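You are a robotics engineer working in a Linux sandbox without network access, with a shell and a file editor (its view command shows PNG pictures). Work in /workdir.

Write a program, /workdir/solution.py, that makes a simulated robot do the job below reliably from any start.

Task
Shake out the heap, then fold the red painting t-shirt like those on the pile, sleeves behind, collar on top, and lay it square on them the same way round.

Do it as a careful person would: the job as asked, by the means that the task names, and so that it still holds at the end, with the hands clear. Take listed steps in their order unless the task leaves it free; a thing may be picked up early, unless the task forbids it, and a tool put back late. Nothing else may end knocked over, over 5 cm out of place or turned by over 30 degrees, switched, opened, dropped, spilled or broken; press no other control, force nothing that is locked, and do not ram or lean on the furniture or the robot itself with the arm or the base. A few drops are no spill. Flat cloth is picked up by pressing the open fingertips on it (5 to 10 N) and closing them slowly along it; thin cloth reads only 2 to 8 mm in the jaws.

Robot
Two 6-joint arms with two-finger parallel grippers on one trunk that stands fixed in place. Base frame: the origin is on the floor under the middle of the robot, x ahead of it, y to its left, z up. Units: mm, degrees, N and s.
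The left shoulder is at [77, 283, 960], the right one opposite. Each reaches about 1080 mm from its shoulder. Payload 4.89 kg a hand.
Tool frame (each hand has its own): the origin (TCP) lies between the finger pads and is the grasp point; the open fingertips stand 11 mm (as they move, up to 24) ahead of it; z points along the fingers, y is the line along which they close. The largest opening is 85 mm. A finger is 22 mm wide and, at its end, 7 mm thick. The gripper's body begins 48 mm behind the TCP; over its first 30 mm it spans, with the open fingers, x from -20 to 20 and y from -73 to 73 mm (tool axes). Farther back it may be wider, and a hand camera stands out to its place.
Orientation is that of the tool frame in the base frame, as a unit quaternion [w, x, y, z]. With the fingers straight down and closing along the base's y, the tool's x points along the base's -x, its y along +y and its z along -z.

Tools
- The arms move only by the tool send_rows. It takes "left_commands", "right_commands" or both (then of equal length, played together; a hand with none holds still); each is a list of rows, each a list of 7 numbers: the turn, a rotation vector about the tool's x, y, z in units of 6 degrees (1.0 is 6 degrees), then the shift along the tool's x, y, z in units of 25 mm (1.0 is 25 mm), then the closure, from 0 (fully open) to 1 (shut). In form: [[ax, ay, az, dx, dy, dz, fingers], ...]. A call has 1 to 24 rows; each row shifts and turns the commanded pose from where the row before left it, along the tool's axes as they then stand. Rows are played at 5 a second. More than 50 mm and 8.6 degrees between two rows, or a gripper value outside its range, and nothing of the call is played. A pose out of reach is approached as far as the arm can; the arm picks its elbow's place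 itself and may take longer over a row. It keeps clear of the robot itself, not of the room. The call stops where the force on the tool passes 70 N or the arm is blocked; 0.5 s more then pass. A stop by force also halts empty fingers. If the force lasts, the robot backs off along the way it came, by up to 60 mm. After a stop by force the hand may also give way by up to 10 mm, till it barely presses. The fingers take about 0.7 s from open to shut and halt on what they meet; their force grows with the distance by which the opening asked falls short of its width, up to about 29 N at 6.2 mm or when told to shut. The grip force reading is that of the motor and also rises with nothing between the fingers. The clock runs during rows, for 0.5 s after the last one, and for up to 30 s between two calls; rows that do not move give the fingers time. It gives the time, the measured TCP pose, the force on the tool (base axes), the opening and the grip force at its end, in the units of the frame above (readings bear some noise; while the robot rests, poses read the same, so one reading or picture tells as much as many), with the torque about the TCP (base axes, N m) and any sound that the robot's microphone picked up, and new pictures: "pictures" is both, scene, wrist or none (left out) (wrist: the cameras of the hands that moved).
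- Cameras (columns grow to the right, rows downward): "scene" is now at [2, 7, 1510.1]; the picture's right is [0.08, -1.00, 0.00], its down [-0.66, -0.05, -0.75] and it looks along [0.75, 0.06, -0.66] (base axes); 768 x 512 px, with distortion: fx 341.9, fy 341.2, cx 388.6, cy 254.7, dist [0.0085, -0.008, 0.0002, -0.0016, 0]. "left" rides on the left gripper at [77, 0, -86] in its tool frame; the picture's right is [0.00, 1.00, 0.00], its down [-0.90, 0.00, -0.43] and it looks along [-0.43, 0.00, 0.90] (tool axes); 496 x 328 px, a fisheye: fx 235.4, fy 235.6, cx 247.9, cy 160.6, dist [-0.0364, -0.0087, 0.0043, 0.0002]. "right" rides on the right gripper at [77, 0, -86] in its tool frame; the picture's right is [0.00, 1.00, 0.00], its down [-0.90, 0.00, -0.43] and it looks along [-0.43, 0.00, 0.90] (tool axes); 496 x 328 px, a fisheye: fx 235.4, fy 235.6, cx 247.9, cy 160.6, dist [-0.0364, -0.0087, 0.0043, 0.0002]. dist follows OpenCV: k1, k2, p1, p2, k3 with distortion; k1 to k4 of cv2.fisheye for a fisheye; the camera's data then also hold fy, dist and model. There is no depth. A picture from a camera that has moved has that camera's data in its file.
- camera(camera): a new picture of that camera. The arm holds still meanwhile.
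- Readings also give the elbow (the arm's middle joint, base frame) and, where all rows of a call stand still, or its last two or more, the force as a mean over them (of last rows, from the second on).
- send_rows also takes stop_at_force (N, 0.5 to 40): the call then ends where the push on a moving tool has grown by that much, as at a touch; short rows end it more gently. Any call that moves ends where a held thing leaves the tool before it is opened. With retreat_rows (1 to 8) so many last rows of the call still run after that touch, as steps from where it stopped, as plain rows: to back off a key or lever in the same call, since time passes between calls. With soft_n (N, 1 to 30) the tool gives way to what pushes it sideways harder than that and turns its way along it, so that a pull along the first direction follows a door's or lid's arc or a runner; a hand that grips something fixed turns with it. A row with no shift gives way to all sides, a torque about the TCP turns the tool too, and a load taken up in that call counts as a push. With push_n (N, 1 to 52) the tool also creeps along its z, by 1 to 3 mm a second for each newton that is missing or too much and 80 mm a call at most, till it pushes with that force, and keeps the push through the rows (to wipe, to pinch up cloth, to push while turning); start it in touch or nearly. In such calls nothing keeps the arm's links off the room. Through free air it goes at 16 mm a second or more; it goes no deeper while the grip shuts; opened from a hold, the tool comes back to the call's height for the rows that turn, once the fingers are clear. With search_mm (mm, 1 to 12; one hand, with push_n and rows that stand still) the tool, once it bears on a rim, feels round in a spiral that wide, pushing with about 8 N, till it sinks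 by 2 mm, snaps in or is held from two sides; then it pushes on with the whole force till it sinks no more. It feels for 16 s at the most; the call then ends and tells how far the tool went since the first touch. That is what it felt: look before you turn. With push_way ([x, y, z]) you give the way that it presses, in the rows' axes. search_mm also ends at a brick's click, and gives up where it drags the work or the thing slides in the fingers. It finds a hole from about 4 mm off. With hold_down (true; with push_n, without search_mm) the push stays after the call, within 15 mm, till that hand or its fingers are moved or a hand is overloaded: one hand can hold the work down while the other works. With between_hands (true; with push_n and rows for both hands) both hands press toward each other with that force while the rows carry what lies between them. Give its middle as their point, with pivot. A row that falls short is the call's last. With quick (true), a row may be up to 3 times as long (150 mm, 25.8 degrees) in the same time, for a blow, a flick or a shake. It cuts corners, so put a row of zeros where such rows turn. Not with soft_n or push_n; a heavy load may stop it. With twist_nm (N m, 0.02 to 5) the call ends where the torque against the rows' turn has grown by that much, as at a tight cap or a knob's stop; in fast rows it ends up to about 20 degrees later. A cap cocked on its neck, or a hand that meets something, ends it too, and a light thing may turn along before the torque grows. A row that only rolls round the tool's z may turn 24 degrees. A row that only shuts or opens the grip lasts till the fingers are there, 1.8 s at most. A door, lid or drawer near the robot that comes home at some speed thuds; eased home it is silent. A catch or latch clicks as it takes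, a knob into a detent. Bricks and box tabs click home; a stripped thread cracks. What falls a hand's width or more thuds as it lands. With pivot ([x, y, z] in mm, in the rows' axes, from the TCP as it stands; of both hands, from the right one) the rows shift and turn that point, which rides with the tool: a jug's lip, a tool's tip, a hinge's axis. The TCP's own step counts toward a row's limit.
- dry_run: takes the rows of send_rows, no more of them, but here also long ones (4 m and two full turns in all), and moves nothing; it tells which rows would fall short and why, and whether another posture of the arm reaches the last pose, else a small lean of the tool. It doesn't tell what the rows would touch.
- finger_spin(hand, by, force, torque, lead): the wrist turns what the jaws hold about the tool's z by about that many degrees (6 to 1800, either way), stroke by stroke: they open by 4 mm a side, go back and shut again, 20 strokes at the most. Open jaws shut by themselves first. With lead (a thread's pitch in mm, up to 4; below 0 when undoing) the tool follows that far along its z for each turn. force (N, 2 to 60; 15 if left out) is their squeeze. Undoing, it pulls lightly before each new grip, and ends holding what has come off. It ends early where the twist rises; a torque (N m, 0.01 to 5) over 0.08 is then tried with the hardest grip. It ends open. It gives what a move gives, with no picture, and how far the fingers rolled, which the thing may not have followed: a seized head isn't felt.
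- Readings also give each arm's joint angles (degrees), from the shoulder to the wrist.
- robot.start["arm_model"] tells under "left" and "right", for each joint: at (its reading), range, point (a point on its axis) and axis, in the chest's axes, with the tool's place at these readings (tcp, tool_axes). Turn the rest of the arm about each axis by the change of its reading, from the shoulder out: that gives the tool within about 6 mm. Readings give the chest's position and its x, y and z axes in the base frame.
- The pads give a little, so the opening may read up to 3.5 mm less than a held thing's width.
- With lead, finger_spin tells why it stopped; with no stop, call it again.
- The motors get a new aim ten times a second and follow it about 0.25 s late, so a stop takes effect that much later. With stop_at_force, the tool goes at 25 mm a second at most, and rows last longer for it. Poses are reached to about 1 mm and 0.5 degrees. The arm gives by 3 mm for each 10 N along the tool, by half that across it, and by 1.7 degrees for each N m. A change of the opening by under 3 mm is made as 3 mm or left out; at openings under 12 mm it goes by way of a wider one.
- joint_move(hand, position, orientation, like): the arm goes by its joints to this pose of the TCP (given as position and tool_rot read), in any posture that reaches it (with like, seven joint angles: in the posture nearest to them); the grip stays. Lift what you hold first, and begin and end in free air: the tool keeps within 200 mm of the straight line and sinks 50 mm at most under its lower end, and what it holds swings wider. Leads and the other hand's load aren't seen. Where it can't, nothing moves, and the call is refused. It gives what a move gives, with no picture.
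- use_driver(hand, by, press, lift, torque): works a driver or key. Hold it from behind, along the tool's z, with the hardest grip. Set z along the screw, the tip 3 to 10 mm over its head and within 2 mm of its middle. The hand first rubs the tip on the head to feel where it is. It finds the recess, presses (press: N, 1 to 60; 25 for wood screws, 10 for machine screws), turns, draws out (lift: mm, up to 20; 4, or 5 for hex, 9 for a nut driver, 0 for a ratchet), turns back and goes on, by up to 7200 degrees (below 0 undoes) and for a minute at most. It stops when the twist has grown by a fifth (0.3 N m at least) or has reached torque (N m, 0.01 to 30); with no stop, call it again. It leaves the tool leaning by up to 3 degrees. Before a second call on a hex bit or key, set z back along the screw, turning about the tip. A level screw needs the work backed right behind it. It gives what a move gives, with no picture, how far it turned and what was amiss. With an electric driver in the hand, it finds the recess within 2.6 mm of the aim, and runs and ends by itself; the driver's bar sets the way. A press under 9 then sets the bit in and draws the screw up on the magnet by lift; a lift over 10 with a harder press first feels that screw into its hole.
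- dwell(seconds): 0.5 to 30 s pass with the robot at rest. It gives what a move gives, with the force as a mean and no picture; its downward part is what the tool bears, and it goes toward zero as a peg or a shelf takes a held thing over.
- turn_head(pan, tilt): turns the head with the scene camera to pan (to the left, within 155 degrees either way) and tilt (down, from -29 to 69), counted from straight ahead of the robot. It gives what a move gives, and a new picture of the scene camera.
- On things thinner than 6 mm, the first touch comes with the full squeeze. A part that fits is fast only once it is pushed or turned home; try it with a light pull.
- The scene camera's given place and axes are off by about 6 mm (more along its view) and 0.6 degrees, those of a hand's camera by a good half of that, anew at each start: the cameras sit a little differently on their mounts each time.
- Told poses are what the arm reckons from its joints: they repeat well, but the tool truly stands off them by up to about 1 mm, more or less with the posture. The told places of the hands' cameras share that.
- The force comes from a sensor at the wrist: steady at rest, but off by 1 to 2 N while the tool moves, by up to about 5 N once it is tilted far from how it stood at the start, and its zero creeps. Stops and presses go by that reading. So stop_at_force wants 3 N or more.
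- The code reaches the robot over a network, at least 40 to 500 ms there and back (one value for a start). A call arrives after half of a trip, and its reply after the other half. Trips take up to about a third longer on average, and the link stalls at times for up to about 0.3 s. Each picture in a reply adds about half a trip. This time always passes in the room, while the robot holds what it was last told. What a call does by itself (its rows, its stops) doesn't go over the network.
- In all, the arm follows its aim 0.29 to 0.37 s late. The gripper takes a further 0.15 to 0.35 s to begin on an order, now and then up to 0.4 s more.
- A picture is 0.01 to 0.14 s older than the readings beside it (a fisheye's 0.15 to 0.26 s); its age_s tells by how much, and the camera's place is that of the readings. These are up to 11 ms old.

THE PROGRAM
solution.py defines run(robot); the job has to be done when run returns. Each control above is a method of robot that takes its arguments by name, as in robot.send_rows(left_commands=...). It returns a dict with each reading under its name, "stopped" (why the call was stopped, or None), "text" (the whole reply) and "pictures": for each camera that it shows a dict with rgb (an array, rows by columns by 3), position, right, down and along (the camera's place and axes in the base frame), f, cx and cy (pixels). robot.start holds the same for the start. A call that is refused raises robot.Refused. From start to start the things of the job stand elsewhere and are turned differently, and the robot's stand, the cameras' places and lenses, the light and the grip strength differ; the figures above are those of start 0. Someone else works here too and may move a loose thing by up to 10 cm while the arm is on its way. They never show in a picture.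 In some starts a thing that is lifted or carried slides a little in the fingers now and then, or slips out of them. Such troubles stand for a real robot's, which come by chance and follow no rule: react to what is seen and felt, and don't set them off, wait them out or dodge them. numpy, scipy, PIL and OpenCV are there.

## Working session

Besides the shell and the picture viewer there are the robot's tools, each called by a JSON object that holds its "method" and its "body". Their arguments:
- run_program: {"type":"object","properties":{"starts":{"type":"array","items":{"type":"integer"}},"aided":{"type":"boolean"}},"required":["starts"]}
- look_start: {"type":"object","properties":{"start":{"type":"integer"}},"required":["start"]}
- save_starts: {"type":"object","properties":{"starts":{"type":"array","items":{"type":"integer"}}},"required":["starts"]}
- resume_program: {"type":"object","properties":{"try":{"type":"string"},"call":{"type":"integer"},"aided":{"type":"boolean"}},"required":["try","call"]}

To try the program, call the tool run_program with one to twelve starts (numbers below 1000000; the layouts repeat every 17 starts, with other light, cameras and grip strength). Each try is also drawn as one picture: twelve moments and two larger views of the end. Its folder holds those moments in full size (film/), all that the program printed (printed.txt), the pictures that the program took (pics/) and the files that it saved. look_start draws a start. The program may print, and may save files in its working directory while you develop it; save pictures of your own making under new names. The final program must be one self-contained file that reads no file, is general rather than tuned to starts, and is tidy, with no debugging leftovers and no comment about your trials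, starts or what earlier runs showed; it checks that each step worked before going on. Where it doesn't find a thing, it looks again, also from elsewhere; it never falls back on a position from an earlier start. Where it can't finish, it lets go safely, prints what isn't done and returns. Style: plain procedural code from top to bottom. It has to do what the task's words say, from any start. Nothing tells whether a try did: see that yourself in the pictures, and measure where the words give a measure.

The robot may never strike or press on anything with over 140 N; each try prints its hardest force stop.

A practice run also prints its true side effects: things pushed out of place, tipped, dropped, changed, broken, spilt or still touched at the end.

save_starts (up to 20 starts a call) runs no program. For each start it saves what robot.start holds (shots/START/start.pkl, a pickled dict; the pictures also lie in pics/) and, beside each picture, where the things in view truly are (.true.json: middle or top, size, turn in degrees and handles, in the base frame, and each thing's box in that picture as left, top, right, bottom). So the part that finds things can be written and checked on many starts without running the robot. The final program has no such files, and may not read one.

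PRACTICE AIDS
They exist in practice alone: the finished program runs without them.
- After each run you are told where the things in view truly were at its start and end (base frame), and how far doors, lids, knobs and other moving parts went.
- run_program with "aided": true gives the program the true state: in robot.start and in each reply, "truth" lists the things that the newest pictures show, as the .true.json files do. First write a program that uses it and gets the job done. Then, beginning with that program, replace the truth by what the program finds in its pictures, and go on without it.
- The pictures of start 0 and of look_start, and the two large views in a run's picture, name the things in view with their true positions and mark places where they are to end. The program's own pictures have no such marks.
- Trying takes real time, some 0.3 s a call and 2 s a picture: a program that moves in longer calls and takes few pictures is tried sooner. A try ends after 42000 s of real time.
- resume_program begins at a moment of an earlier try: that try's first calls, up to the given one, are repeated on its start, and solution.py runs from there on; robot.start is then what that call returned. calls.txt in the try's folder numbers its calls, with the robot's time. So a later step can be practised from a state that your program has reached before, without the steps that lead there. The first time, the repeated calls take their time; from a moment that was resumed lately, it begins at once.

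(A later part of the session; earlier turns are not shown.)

View /tmp/m.png

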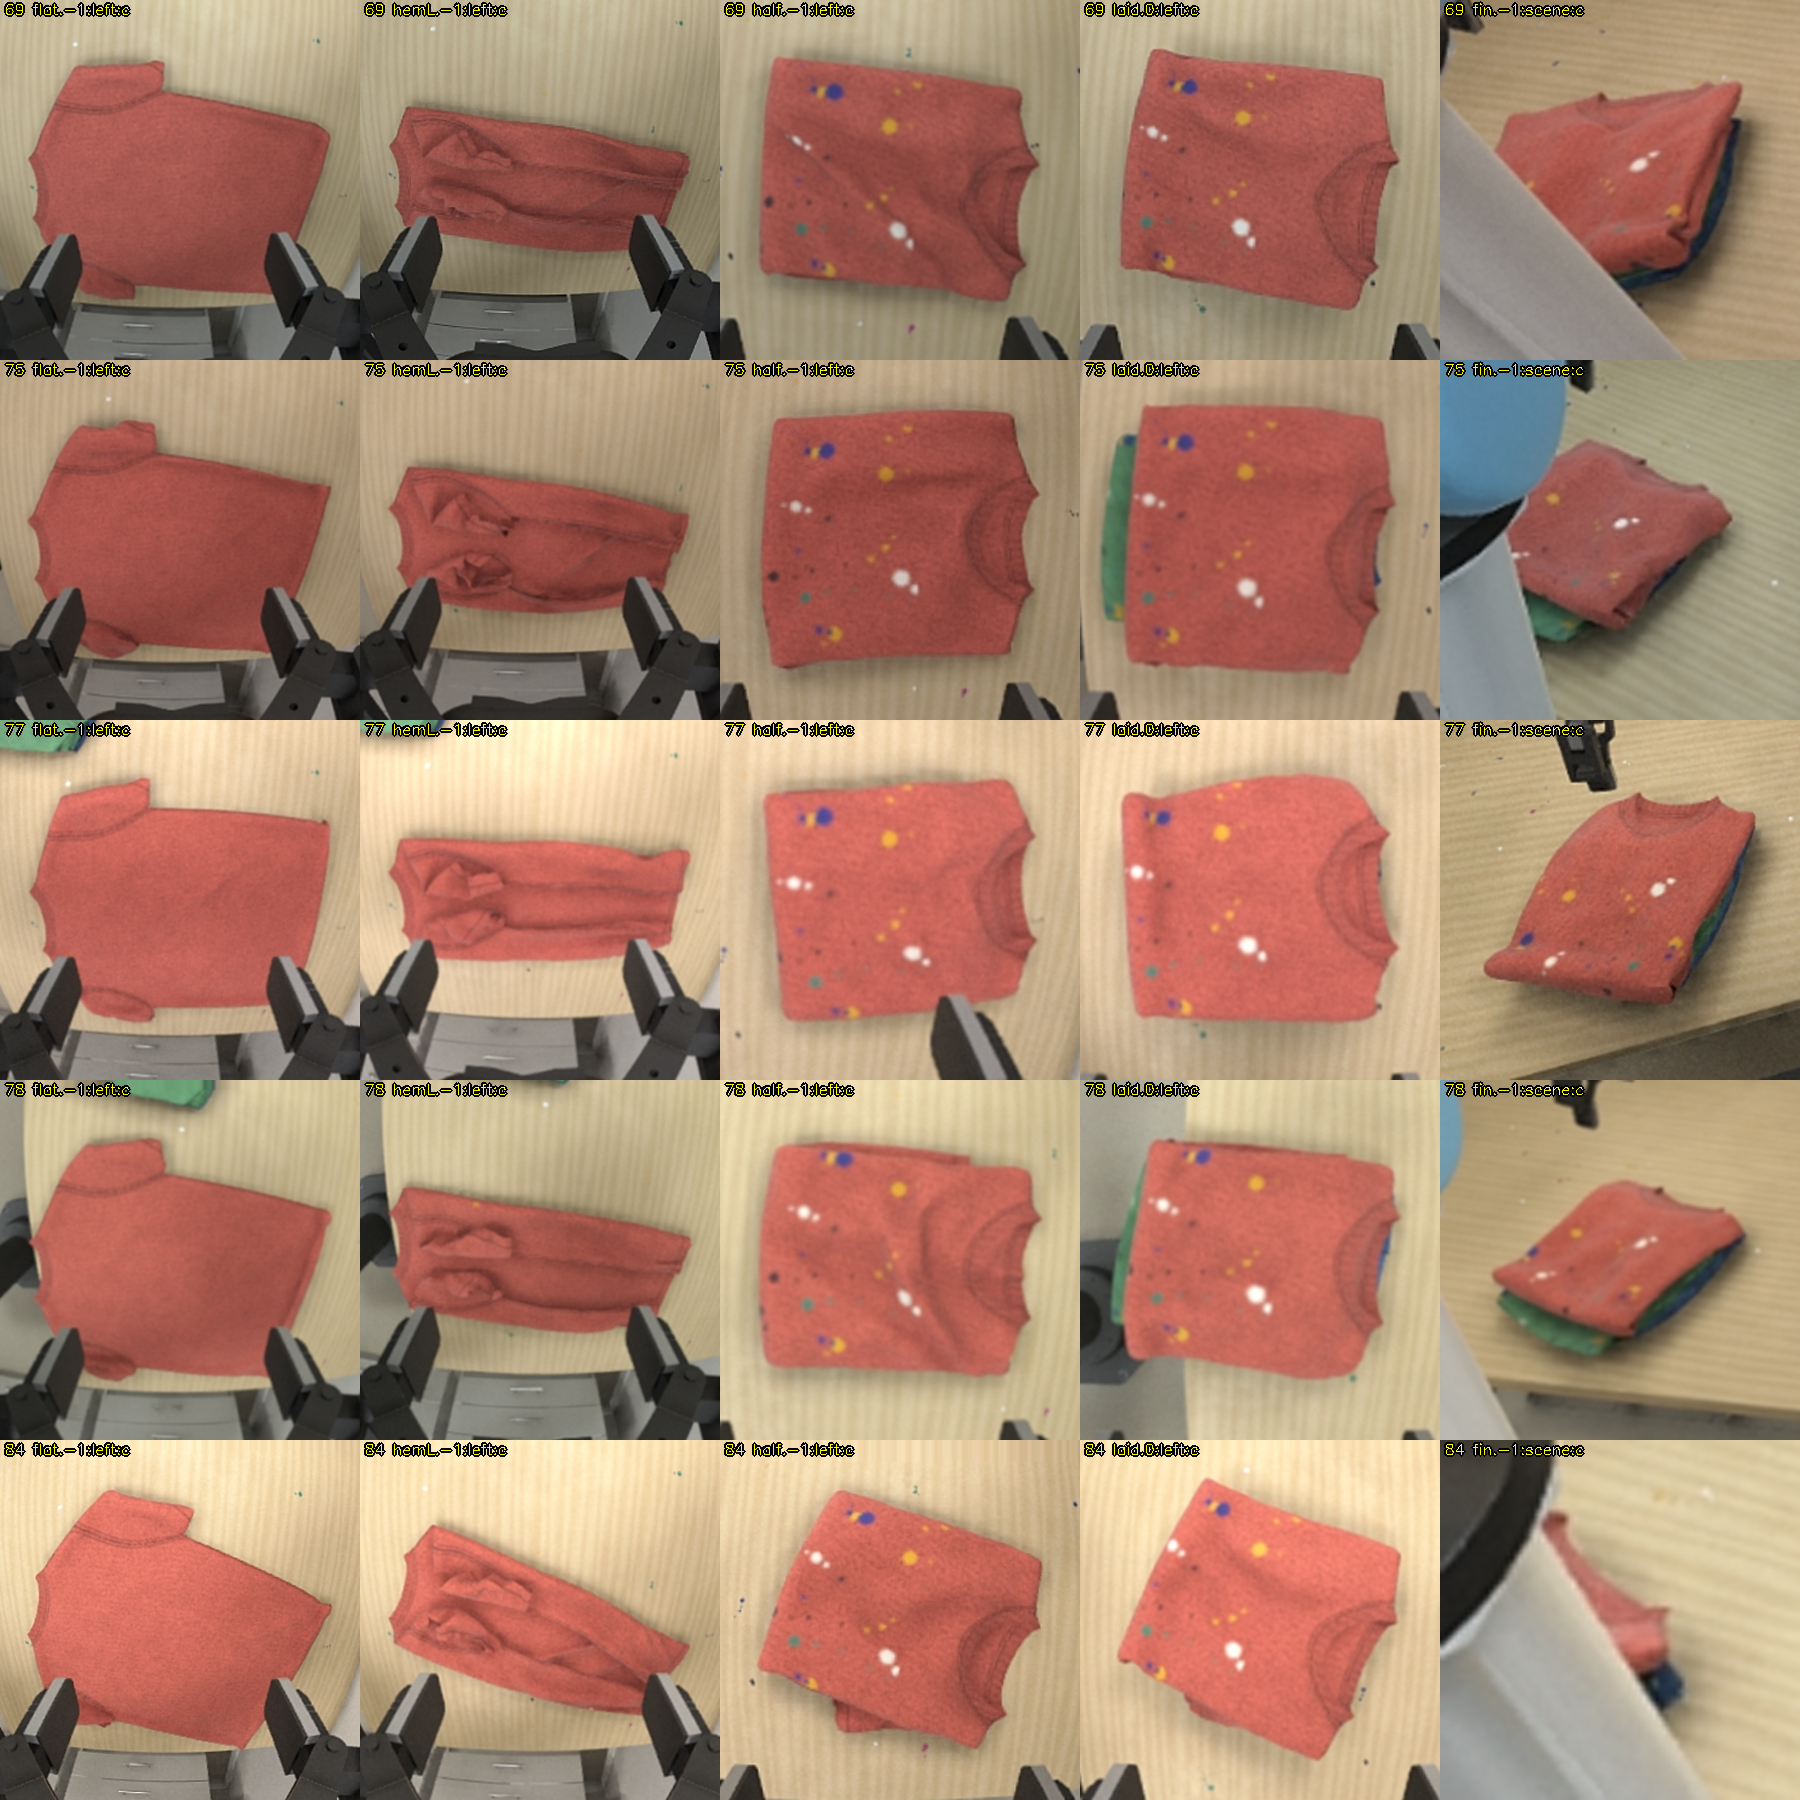

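```bash
cd /workdir/dev; wc -l *.py; cat a_base.py
```

```text
   294 a_base.py
   292 a_base_008.py
   294 a_base_011.py
   224 b_see.py
   226 b_see_008.py
   224 b_see_011.py
   610 c_steps.py
   394 c_steps_008.py
   572 c_steps_011.py
    23 cam.py
    36 chain.py
    22 chain2.py
    12 e1.py
    43 e2.py
    10 e2b.py
   113 e3.py
    34 e4.py
    18 e5.py
   115 fake.py
    21 kin.py
    27 kv.py
    55 lib0.py
   136 lib1.py
    19 mont.py
    37 ov.py
    10 t_e3.py
    15 t_h.py
     7 t_kin.py
    18 t_p.py
    18 t_p2.py
    20 t_rect.py
    18 t_see.py
    14 t_shelf.py
    12 t_tab.py
    13 v.py
    12 v_011.py
    40 vis.py
    68 z_dev.py
    50 z_dev_011.py
  4166 total
"""Shake out the red t-shirt, fold it like those on the pile and lay it on them.

Plans are made in the table's frame: the origin is the near right corner of its
top, x runs to the wall, y to the left and z up. Millimetres and degrees.
"""
import cv2
import numpy as np
from scipy.spatial.transform import Rotation, Slerp

HANDS = ('left', 'right')
SIDE = {'left': 1, 'right': -1}
UP = np.array([0.0, 0.0, 1.0])
USUAL_TABLE_HEIGHT = 740.0      # first guess; the top is then felt with a finger
SHELF = (455.0, -15.0, 612.0)   # the arms keep out of the room beyond, left of and above this
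CELL = 2.0                      # size of a cell in views from above
GRID_X = np.arange(-130.0, 800.0, CELL)
GRID_Y = np.arange(-160.0, 1300.0, CELL)

S = {}                          # the robot, its newest readings, the table's frame


class Trouble(Exception):
    """A step did not work."""


# ---------------------------------------------------------------- geometry

def way(angle):
    return np.array([np.cos(np.radians(angle)), np.sin(np.radians(angle)), 0.0])


def heading(vector):
    return float(np.degrees(np.arctan2(vector[1], vector[0])))


def wrap(angle):
    return (angle + 180.0) % 360.0 - 180.0


def length(vector):
    return float(np.linalg.norm(vector))


def unit(vector):
    return vector / (length(vector) + 1e-9)


def at(point, z):
    return np.array([point[0], point[1], z], float)


def down(yaw):
    """Fingers straight down, closing along yaw + 90, the camera facing along yaw."""
    return Rotation.from_euler('yz', [180.0, yaw], degrees=True)


def lean(toward, angle):
    """The turn that swings downward fingers toward a heading."""
    return Rotation.from_rotvec(way(toward - 90.0) * np.radians(angle))


def spin(angle):
    return Rotation.from_euler('z', angle, degrees=True)


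def set_frame(angle, origin, depth):
    S.update(turn=spin(-angle), origin=np.array(origin, float), wall=depth)
    S['base'] = {hand: in_frame([60.0, 420.0 * SIDE[hand], 960.0]) for hand in HANDS}


def in_frame(point):
    return S['turn'].apply(np.asarray(point, float) - S['origin'])


# ---------------------------------------------------------------- the arms

def pose(hand):
    w, x, y, z = S['now'][hand + '_tool_rot']
    return in_frame(S['now'][hand + '_position']), S['turn'] * Rotation.from_quat([x, y, z, w])


def split(rot):
    """An orientation as a lean from upright and a yaw."""
    fingers = rot.apply([0, 0, 1])
    tilt = lean(heading(fingers), np.degrees(np.arccos(np.clip(-fingers[2], -1.0, 1.0))))
    return tilt, heading((tilt.inv() * rot).apply([0, 1, 0])) - 90.0


def yaw_of(hand):
    return split(pose(hand)[1])[1]


def easy_yaw(hand, point):
    """The yaw at which the wrist is in the middle of its range."""
    return bearing(hand, point) + SIDE[hand] * np.degrees(np.arcsin(134.0 / max(distance(hand, point), 200.0)))


def bearing(hand, point):
    return heading(point - S['base'][hand])


def distance(hand, point):
    return length((point - S['base'][hand])[:2])


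def finger_length(gap):
    """How far the fingertips stand ahead of the TCP at this opening."""
    return 11.0 + 0.935 * (np.sqrt(57.15 ** 2 - (gap / 2 - 4.9) ** 2) - 43.0)


def arm_balls(hand, point, rot):
    """Balls (x, y, z, radius) that hold the arm in this pose; None if it is out of reach."""
    base, axes = S['base'][hand], rot.as_matrix()
    wrist = point - 242.0 * axes[:, 2] - base
    out = np.hypot(wrist[0], wrist[1])
    if out < 150.0:
        return None
    ahead = way(heading(wrist) + SIDE[hand] * np.degrees(np.arcsin(134.0 / out)))
    across = np.array([-ahead[1], ahead[0], 0.0])
    knuckle = wrist - 100.0 * unit(np.cross(axes[:, 2], across))
    r, z = knuckle @ ahead, knuckle[2]
    bend = (r * r + z * z - 425.0 ** 2 - 392.0 ** 2) / (2 * 425.0 * 392.0)
    if bend > np.cos(np.radians(20.0)):
        return None
    rise = np.arctan2(r, z) - np.arctan2(392.0 * np.sqrt(max(1 - bend ** 2, 0.0)), 425.0 + 392.0 * bend)
    elbow = 425.0 * (ahead * np.sin(rise) + UP * np.cos(rise))
    end = ahead * r + UP * z
    tool = point - base
    balls = [(elbow, 70), (elbow - SIDE[hand] * 138.0 * across, 75), (elbow * 0.67 + end * 0.33, 50),
             (elbow * 0.33 + end * 0.67, 50), (end, 65), (knuckle, 65), (wrist, 68),
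             (tool - 165.0 * axes[:, 2], 45), (tool - 90.0 * axes[:, 2], 55), (tool + axes @ [77, 0, -100], 35)]
    return np.array([[*(base + centre), radius] for centre, radius in balls])


def lean_to_reach(hand, point, rot):
    for angle in range(0, 75, 3):
        if arm_balls(hand, point, lean(bearing(hand, point), angle) * rot) is not None:
            return angle
    raise Trouble('a place is out of reach of the %s arm' % hand)


def kept_clear(hand, point, rot):
    """The nearest place to this one at which the arm stays off the robot, the shelf and the wall."""
    wrist = point - rot.apply([0, 0, 242.0])
    point = point + way(bearing(hand, wrist)) * max((282.0 if point[2] < 100.0 else 250.0) - distance(hand, wrist), 0.0)
    for _ in range(40):
        balls = arm_balls(hand, point, rot)
        if balls is None:
            break
        inside = balls[:, :3] - SHELF
        room = np.linalg.norm(np.minimum(inside, 0.0), axis=1) - balls[:, 3]
        worst = np.argmin(room)
        if np.max(balls[:, 0] + balls[:, 3]) > S['wall'] - 10.0:
            point = point - [8.0, 0.0, 0.0]
        elif room[worst] < 8.0:
            point = point - ([8.0, 0.0, 0.0] if inside[worst, 0] < inside[worst, 2] else [0.0, 0.0, 8.0])
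        else:
            break
    return point


def handy_yaw(hand, point, closing):
    """Of the yaws that close along this heading, the one that suits the wrist best."""
    middle = easy_yaw(hand, point)
    now = middle + wrap(yaw_of(hand) - middle)
    yaws = [middle + wrap(closing + side - middle) for side in (90.0, -90.0)]
    return min(yaws, key=lambda yaw: abs(yaw - now) + 0.3 * abs(yaw - middle) + 999 * (abs(yaw - middle) > 120))


def call(control, **arguments):
    try:
        reply = getattr(S['robot'], control)(**arguments)
    except S['robot'].Refused as refusal:
        raise Trouble('the robot refused a move: %s' % refusal)
    S['now'].update(reply)
    dev_reply(control, arguments, reply)  #dev
    return reply


def between(hand, first, second, count):
    """Evenly spaced poses after the first up to the second; the wrist turns within its range."""
    (tilt, yaw), (last_tilt, last_yaw) = split(first[1]), split(second[1])
    easy, last_easy = easy_yaw(hand, first[0]), easy_yaw(hand, second[0])
    turn = wrap(last_yaw - last_easy) - wrap(yaw - easy) + wrap(last_easy - easy)
    tilts = Slerp([0, 1], Rotation.concatenate([tilt, last_tilt]))
    return [(first[0] + (second[0] - first[0]) * t, tilts(t) * down(yaw + turn * t), second[2])
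            for t in np.arange(1, count + 1) / count]


def rows_needed(hand, first, second, step, turn):
    third = between(hand, first, second, 3)[0][1]
    return int(np.ceil(max(length(second[0] - first[0]) / step,
                           3 * np.degrees((first[1].inv() * third).magnitude()) / turn, 1e-3)))


def commanded(hand):
    """The pose that the next rows start from; a pinch leaves it a little deeper than measured."""
    point, rot = pose(hand)
    return point + rot.apply([0, 0, S['pressed'][hand]]), rot, S['closure'][hand]


def move(*legs, **options):
    """Play legs like dict(left=(point, rot, closure), right=..., step=mm a row, rows=at least).

    What a leg leaves out stays as it is. A tool leans outward where its arm would fall short.
    """
    hands = [hand for hand in HANDS if any(hand in leg for leg in legs)]
    paths = {hand: [commanded(hand)] for hand in hands}
    for leg in legs:
        goals = {}
        for hand in hands:
            given = tuple(leg.get(hand, ())) + (None,) * 3
            goals[hand] = tuple(old if new is None else new for old, new in zip(paths[hand][-1], given))
        step = leg.get('step', 45.0)
        turn = leg.get('turn', np.clip(step / 5.0, 8.0, 24.0))
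        count = max([leg.get('rows', 1)] + [rows_needed(hand, paths[hand][-1], goals[hand], step, turn) for hand in hands])
        for hand in hands:
            paths[hand] += between(hand, paths[hand][-1], goals[hand], count)
    for hand, path in paths.items():
        need = np.array([lean_to_reach(hand, point, rot) for point, rot, _ in path[1:]])
        index = np.arange(len(need))
        need = np.max(need - 6 * abs(index[:, None] - index), axis=1)
        for i, (point, rot, closure) in enumerate(path[1:]):
            rot = lean(bearing(hand, point), need[i]) * rot
            path[i + 1] = (kept_clear(hand, point, rot), rot, closure)
            dev_guard(hand, point, path[i + 1][0], need[i])  #dev
    return play(paths, **options)


def play(paths, pictures='none', **options):
    """Send the paths; the last 24 rows go in one call, so that a swing keeps its timing."""
    steps = {hand: path[:1] for hand, path in paths.items()}
    for i in range(1, len(next(iter(paths.values())))):
        count = max(rows_needed(hand, path[i - 1], path[i], 149.0, 25.3) for hand, path in paths.items())
        for hand, path in paths.items():
            steps[hand] += between(hand, path[i - 1], path[i], count)
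    total = len(next(iter(steps.values())))
    first = 1
    for last in sorted(range(total, 1, -24)):
        rows = {}
        for hand in steps:
            poses = [commanded(hand)] + steps[hand][first:last]
            rows[hand + '_commands'] = [
                [*map(float, np.degrees((old[1].inv() * new[1]).as_rotvec()) / 6.0),
                 *map(float, old[1].inv().apply(new[0] - old[0]) / 25.0), float(new[2])]
                for old, new in zip(poses, poses[1:])]
            S['pressed'][hand], S['closure'][hand] = 0.0, poses[-1][2]
        if any(length(row[:3]) > 1.42 or length(row[3:6]) > 1.99 for each in rows.values() for row in each):
            options['quick'] = True
        reply = call('send_rows', pictures=pictures if last == total else 'none', **rows, **options)
        if 'stop_at_force' in options:
            return reply
        if reply['stopped']:
            raise Trouble('a move was stopped: %s' % reply['stopped'])
        if any(length(pose(hand)[0] - steps[hand][last - 1][0]) > 20.0 for hand in steps):
            raise Trouble('an arm fell short')
        first = last
    return reply


def closure_for(gap):
    return 1.0 - gap / 85.0


def parked():
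    """A place for the right hand beside the table, out of the left arm's way."""
    base = S['base']['right']
    y = min(base[1], -230.0)
    point = np.array([base[0] + np.sqrt(max(420.0 ** 2 - (y - base[1]) ** 2, 0.0)), y, 270.0])
    return point, down(bearing('right', point) + 30.0), 0.0


def looking(hand, point, height, tilt=12.0):
    """The pose in which the hand's camera is over this point, as far as the arm reaches upright."""
    rot = lean(90.0 * SIDE[hand], tilt) * down(-90.0 * SIDE[hand])
    place = at(point, height) - rot.apply([77, 0, -86])
    outward = way(bearing(hand, place))
    place += outward * max(330.0 - distance(hand, place), 0.0)
    while arm_balls(hand, place, rot) is None and distance(hand, place) > 500.0:
        place -= outward * 10.0
    return place, rot, 0.0


def feel_height(point, guess):
    """The height of what lies at this point, felt with the shut left hand."""
    rot = down(-90.0)
    move(dict(left=(at(point, guess + 150.0), rot, 1.0), step=110), dict(left=(at(point, guess + 50.0),), step=40))
    reply = move(dict(left=(at(point, guess - 5.0),), step=5), stop_at_force=4.0)
    reply['stopped'] = True  #dev
    if not reply['stopped']:
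        raise Trouble('felt nothing under the hand')
    return pose('left')[0][2] - finger_length(0.0)
```

```bash
cd /workdir/dev; cat b_see.py
```

```text
# ---------------------------------------------------------------- seeing

def tints(rgb):
    """Redness, yellowness and brightness, as logarithms so that shade changes them little."""
    logs = np.log(cv2.GaussianBlur(rgb.astype(np.float32), (0, 0), 0.7) + 6.0)
    return logs[..., 0] - logs[..., 1], logs[..., 1] - logs[..., 2], logs[..., 1]


def is_red(rgb):
    red, yellow, _ = tints(rgb)
    return (red > 0.5) & (red - yellow > 0.3) & (rgb[..., 0] > 25)


def disc(radius):
    size = 2 * int(round(radius / CELL)) + 1
    return cv2.getStructuringElement(cv2.MORPH_ELLIPSE, (size, size))


def morph(mask, operation, radius):
    return cv2.morphologyEx(mask.astype(np.uint8), operation, disc(radius)) > 0


def largest(mask):
    """The largest patch of the mask, with its holes filled."""
    outlines = cv2.findContours(mask.astype(np.uint8), cv2.RETR_EXTERNAL, cv2.CHAIN_APPROX_NONE)[0]
    patch = np.zeros(mask.shape, np.uint8)
    if outlines:
        cv2.drawContours(patch, [max(outlines, key=cv2.contourArea)], -1, 1, -1)
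    return patch > 0


def points(mask):
    return np.stack([GRID_X[rows], GRID_Y[columns], np.zeros(len(rows))], axis=1)


def from_above(picture, level):
    """The picture redrawn on the table's grid, true for things at this height; black where unseen."""
    axes = S['turn'].apply(np.array([picture['right'], picture['down'], picture['along']], float))
    camera = in_frame(picture['position'])
    dx, dy = (GRID_X - camera[0]).astype(np.float32)[:, None], (GRID_Y - camera[1]).astype(np.float32)
    x, y, z = [dx * float(axis[0]) + dy * float(axis[1]) + float((level - camera[2]) * axis[2]) for axis in axes]
    k = [float(value) for value in picture['dist']]
    if picture['model'] == 'fisheye':
        r = np.hypot(x, y) + 1e-6
        t = np.arctan2(r, z)
        t2 = t * t
        scale = t * (1 + t2 * (k[0] + t2 * (k[1] + t2 * (k[2] + t2 * k[3])))) / r
        u, v, seen = x * scale, y * scale, t < 1.05
    else:
        a, b = x / np.maximum(z, 1.0), y / np.maximum(z, 1.0)
        r2 = np.minimum(a * a + b * b, 3.0)
        scale = 1 + r2 * (k[0] + r2 * (k[1] + r2 * k[4]))
        u = a * scale + 2 * k[2] * a * b + k[3] * (r2 + 2 * a * a)
        v = b * scale + k[2] * (r2 + 2 * b * b) + 2 * k[3] * a * b
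        seen = r2 < 3.0
    columns = np.where(seen, picture['f'] * u + picture['cx'], -9).astype(np.float32)
    rows = np.where(seen, picture['fy'] * v + picture['cy'], -9).astype(np.float32)
    return cv2.remap(picture['rgb'], columns, rows, cv2.INTER_LINEAR)


def find_cloth(pictures, level=4.0):
    """The cells that the red shirt covers in any of these pictures."""
    red = np.any([is_red(from_above(picture, level)) for picture in pictures], axis=0)
    cloth = largest(morph(red, cv2.MORPH_CLOSE, 4.0))
    dev_cloth(pictures, level, cloth)  #dev
    if cloth.sum() * CELL ** 2 < 3000.0:
        raise Trouble('the red shirt is not in view')
    return cloth


def find_table(picture):
    """The heading, near right corner and depth of the table under the red heap, or None."""
    heap = largest(is_red(picture['rgb'])).astype(np.uint8)
    if heap.sum() < 300:
        return None
    red, yellow, light = tints(cv2.GaussianBlur(picture['rgb'], (0, 0), 1.2))
    ring = cv2.dilate(heap, np.ones((61, 61), np.uint8)) > cv2.dilate(heap, np.ones((21, 21), np.uint8))
    ring &= yellow >= np.median(yellow[ring])
    red, yellow, shade = [each - np.median(each[ring]) for each in (red, yellow, light)]
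    top = (abs(red) < 0.07) & (yellow > -0.11) & (yellow < 0.15) & (shade > -0.6)
    top &= np.hypot(*np.gradient(cv2.GaussianBlur(light, (0, 0), 1.0))) < 0.016
    top = largest(cv2.morphologyEx(top.astype(np.uint8), cv2.MORPH_OPEN, np.ones((5, 5), np.uint8)))
    top = cv2.dilate(top.astype(np.uint8), np.ones((7, 7), np.uint8))
    if top.sum() < 8000:
        return None
    pixels = cv2.findContours(top, cv2.RETR_EXTERNAL, cv2.CHAIN_APPROX_NONE)[0][0].astype(float)
    lens = np.array([[picture['f'], 0, picture['cx']], [0, picture['fy'], picture['cy']], [0, 0, 1]])
    flat = cv2.undistortPoints(pixels, lens, np.asarray(picture['dist'], float))[:, 0]
    rays = flat[:, :1] * picture['right'] + flat[:, 1:] * picture['down'] + picture['along']
    rim = picture['position'] + rays * (USUAL_TABLE_HEIGHT - picture['position'][2]) / rays[:, 2:]
    fits = []
    for angle in np.arange(-70.0, 30.0, 0.25):
        x, y = rim @ way(angle), rim @ way(angle + 90.0)
        edges = [(x, np.percentile(x, 1)), (x, np.percentile(x, 99)), (y, np.percentile(y, 1))]
        fits.append((sum(np.sum(abs(values - edge) < 8.0) for values, edge in edges), angle, edges))
    _, angle, edges = max(fits, key=lambda fit: fit[0])
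    near, far, right = [np.median(values[abs(values - edge) < 12.0]) for values, edge in edges]
    return angle, at(way(angle) * near + way(angle + 90.0) * right, USUAL_TABLE_HEIGHT), far - near


def rectangle(cells):
    """The middle, heading, length and width of the rectangle that fits these cells best."""
    angle = float(np.degrees(np.angle(-np.sum(((cells - cells.mean(axis=0)) @ [1, 1j, 0]) ** 4)))) / 4
    x, y = [np.percentile(cells @ way(angle + turn), [0.4, 99.6]) for turn in (0.0, 90.0)]
    return way(angle) * x.mean() + way(angle + 90.0) * y.mean(), angle, np.ptp(x) + CELL, np.ptp(y) + CELL


def find_pile(picture, level):
    """The top shirt of the pile: middle, heading of the collar, length and width; or None."""
    view = from_above(picture, level)
    red, yellow, light = tints(view)
    on_table = np.zeros(red.shape, bool)
    on_table[np.ix_(GRID_X > 0, GRID_Y > 0)] = True
    on_table &= morph(view.max(axis=2) > 20, cv2.MORPH_ERODE, 4.0)
    if on_table.sum() < 9000:
        return None
    foreign = np.hypot(red - np.median(red[on_table]), yellow - np.median(yellow[on_table])) > 0.3
    dyed = on_table & foreign & (np.hypot(red, yellow) > 0.22) & ~is_red(view)
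    pile = largest(morph(dyed, cv2.MORPH_OPEN, 10.0))
    if pile.sum() * CELL ** 2 < 20000.0:
        return None
    tint = np.median(red[pile]), np.median(yellow[pile])
    alike = morph(pile, cv2.MORPH_DILATE, 90.0) & (view.max(axis=2) > 20) & (np.hypot(red - tint[0], yellow - tint[1]) < 0.25)
    top = largest(morph(morph(alike, cv2.MORPH_CLOSE, 6.0), cv2.MORPH_OPEN, 6.0))
    middle, angle, along, across = rectangle(points(top))
    inner = morph(top, cv2.MORPH_ERODE, 12.0) & morph(alike, cv2.MORPH_ERODE, 6.0)
    seams = cv2.morphologyEx(cv2.GaussianBlur(light, (0, 0), 1.5), cv2.MORPH_BLACKHAT, disc(16.0))[inner]
    cells = points(inner) - middle
    ends = []
    for turn in (0.0, 90.0, 180.0, 270.0):
        size = (along, across) if turn % 180.0 == 0 else (across, along)
        neck = (cells @ way(angle + turn) > size[0] / 2 - 85.0) & (abs(cells @ way(angle + turn + 90.0)) < 70.0)
        ends.append((np.mean(seams[neck]) if neck.any() else 0.0, wrap(angle + turn), size))
    _, angle, size = max(ends)
    dev_log('pile', middle.round(), angle, np.round(size), [round(float(e[0]), 3) for e in ends], round(top.sum() * CELL ** 2 / size[0] / size[1], 2))  #dev
    return dict(middle=middle, angle=angle, length=size[0], width=size[1], tint=tint)


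def corner(cloth, angle):
    """The cloth's farthest point toward this heading, and the heading in which that part points."""
    cells = points(cloth)
    reach = cells @ way(angle)
    tip = cells[reach > reach.max() - 4.0].mean(axis=0)
    near = cells[np.linalg.norm(cells - tip, axis=1) < 60.0]
    return tip, heading(tip - near.mean(axis=0))


def loose_end(cloth):
    """The end of the largest part that sticks out of a heap, and its heading."""
    cells = points(cloth)
    body = morph(cloth, cv2.MORPH_OPEN, 50.0)
    lobe = largest(morph(cloth & ~body, cv2.MORPH_OPEN, 8.0))
    if not body.any() or lobe.sum() * CELL ** 2 < 500.0:
        middle = cells.mean(axis=0)
        return corner(cloth, heading(cells[np.argmax(np.linalg.norm(cells - middle, axis=1))] - middle))
    part = points(lobe)
    middle = part.mean(axis=0)
    angle = heading(middle - cells[np.linalg.norm(cells - middle, axis=1) < 110.0].mean(axis=0))
    return middle + way(angle) * np.percentile((part - middle) @ way(angle), 98), angle


def hem_corners(cloth, angle):
    """The left and right corner of a straight, square end toward this heading; or None."""
    left, right = corner(cloth, angle + 45.0)[0], corner(cloth, angle - 45.0)[0]
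    width, outward = length(left - right), heading(left - right) - 90.0
    cells = points(cloth) - (left + right) / 2
    cells = cells[cells @ way(outward) > -170.0]
    inside = np.sum((cells @ way(outward) < 5.0) & (abs(cells @ way(outward + 90.0)) < width / 2 + 5.0))
    match = inside / (len(cells) + width * 170.0 / CELL ** 2 - inside + 1.0)
    dev_log('hem', left.round(), right.round(), round(width), round(match, 2))  #dev
    return (left, right) if width > 260.0 and match > 0.8 else None


def paint_spots(pictures, cloth):
    """How many light spots of paint show on the cloth; they are on the shirt's front."""
    inner = morph(cloth, cv2.MORPH_ERODE, 14.0)
    counts = []
    for picture in pictures:
        view = from_above(picture, 4.0)
        red, light = is_red(view), tints(view)[2]
        if np.sum(inner & red) > 500:
            spots = inner & largest(red) & ~red & (light > np.median(light[inner & red]) + 0.35)
            sizes = cv2.connectedComponentsWithStats(spots.astype(np.uint8))[2][1:, 4] * CELL ** 2
            counts.append(int(np.sum((sizes > 12.0) & (sizes < 900.0))))
    return max(counts, default=0)


def measure(cloth, angle, skip=0.0):
    """A lengthwise cloth that points about this way: the middle of its near end, its heading and
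    length, and its left and right edge in slices of 10 mm (distance along, left, right).
    The share skip of its length, at the near end, has no say in where its middle line runs."""
    cells = points(cloth)
    origin = cells.mean(axis=0)
    for last in (False, False, True):
        along, across = (cells - origin) @ way(angle), (cells - origin) @ way(angle + 90.0)
        middle = along[abs(across) < 80.0]
        near, far = np.percentile(middle, 0.5) - CELL, np.percentile(middle, 99.5) + CELL
        slices = np.array([(x - near, np.max(edge), np.min(edge)) for x in np.arange(near + 15.0, far - 10.0, 10.0)
                           for edge in [across[abs(along - x) < 5.0]] if len(edge)])
        origin = origin + way(angle) * near
        if last:
            return origin, angle, far - near, slices
        slices = slices[int(skip * len(slices)):]
        x, y = slices[:, 0], slices[:, 1:].mean(axis=1)
        i, j = np.triu_indices(len(x), len(x) // 3)
        slope = np.median((y[j] - y[i]) / (x[j] - x[i]))
        origin = origin + way(angle + 90.0) * np.median(y - slope * x)
        angle += np.degrees(np.arctan(slope))


def cloth_shift(picture, cloth, point, level):
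    """By how much the outline round this point has to be shifted to match a closer picture."""
    row, column = np.searchsorted(GRID_X, point[0]), np.searchsorted(GRID_Y, point[1])
    close = largest(is_red(from_above(picture, level)))
    wide = np.pad(close, 40)[row + 12:row + 69, column + 12:column + 69].astype(np.float32)
    patch = np.pad(cloth, 40)[row + 20:row + 61, column + 20:column + 61].astype(np.float32)
    steps = np.arange(-8, 9)
    misfit = cv2.matchTemplate(wide, patch, cv2.TM_SQDIFF) / patch.size
    i, j = np.unravel_index(np.argmin(misfit + 0.0007 * (steps[:, None] ** 2 + steps ** 2)), misfit.shape)
    dev_log('shift', steps[i] * CELL, steps[j] * CELL, round(float(misfit[i, j]), 3))  #dev
    return np.array([steps[i], steps[j], 0.0]) * CELL if misfit[i, j] < 0.2 else None
```

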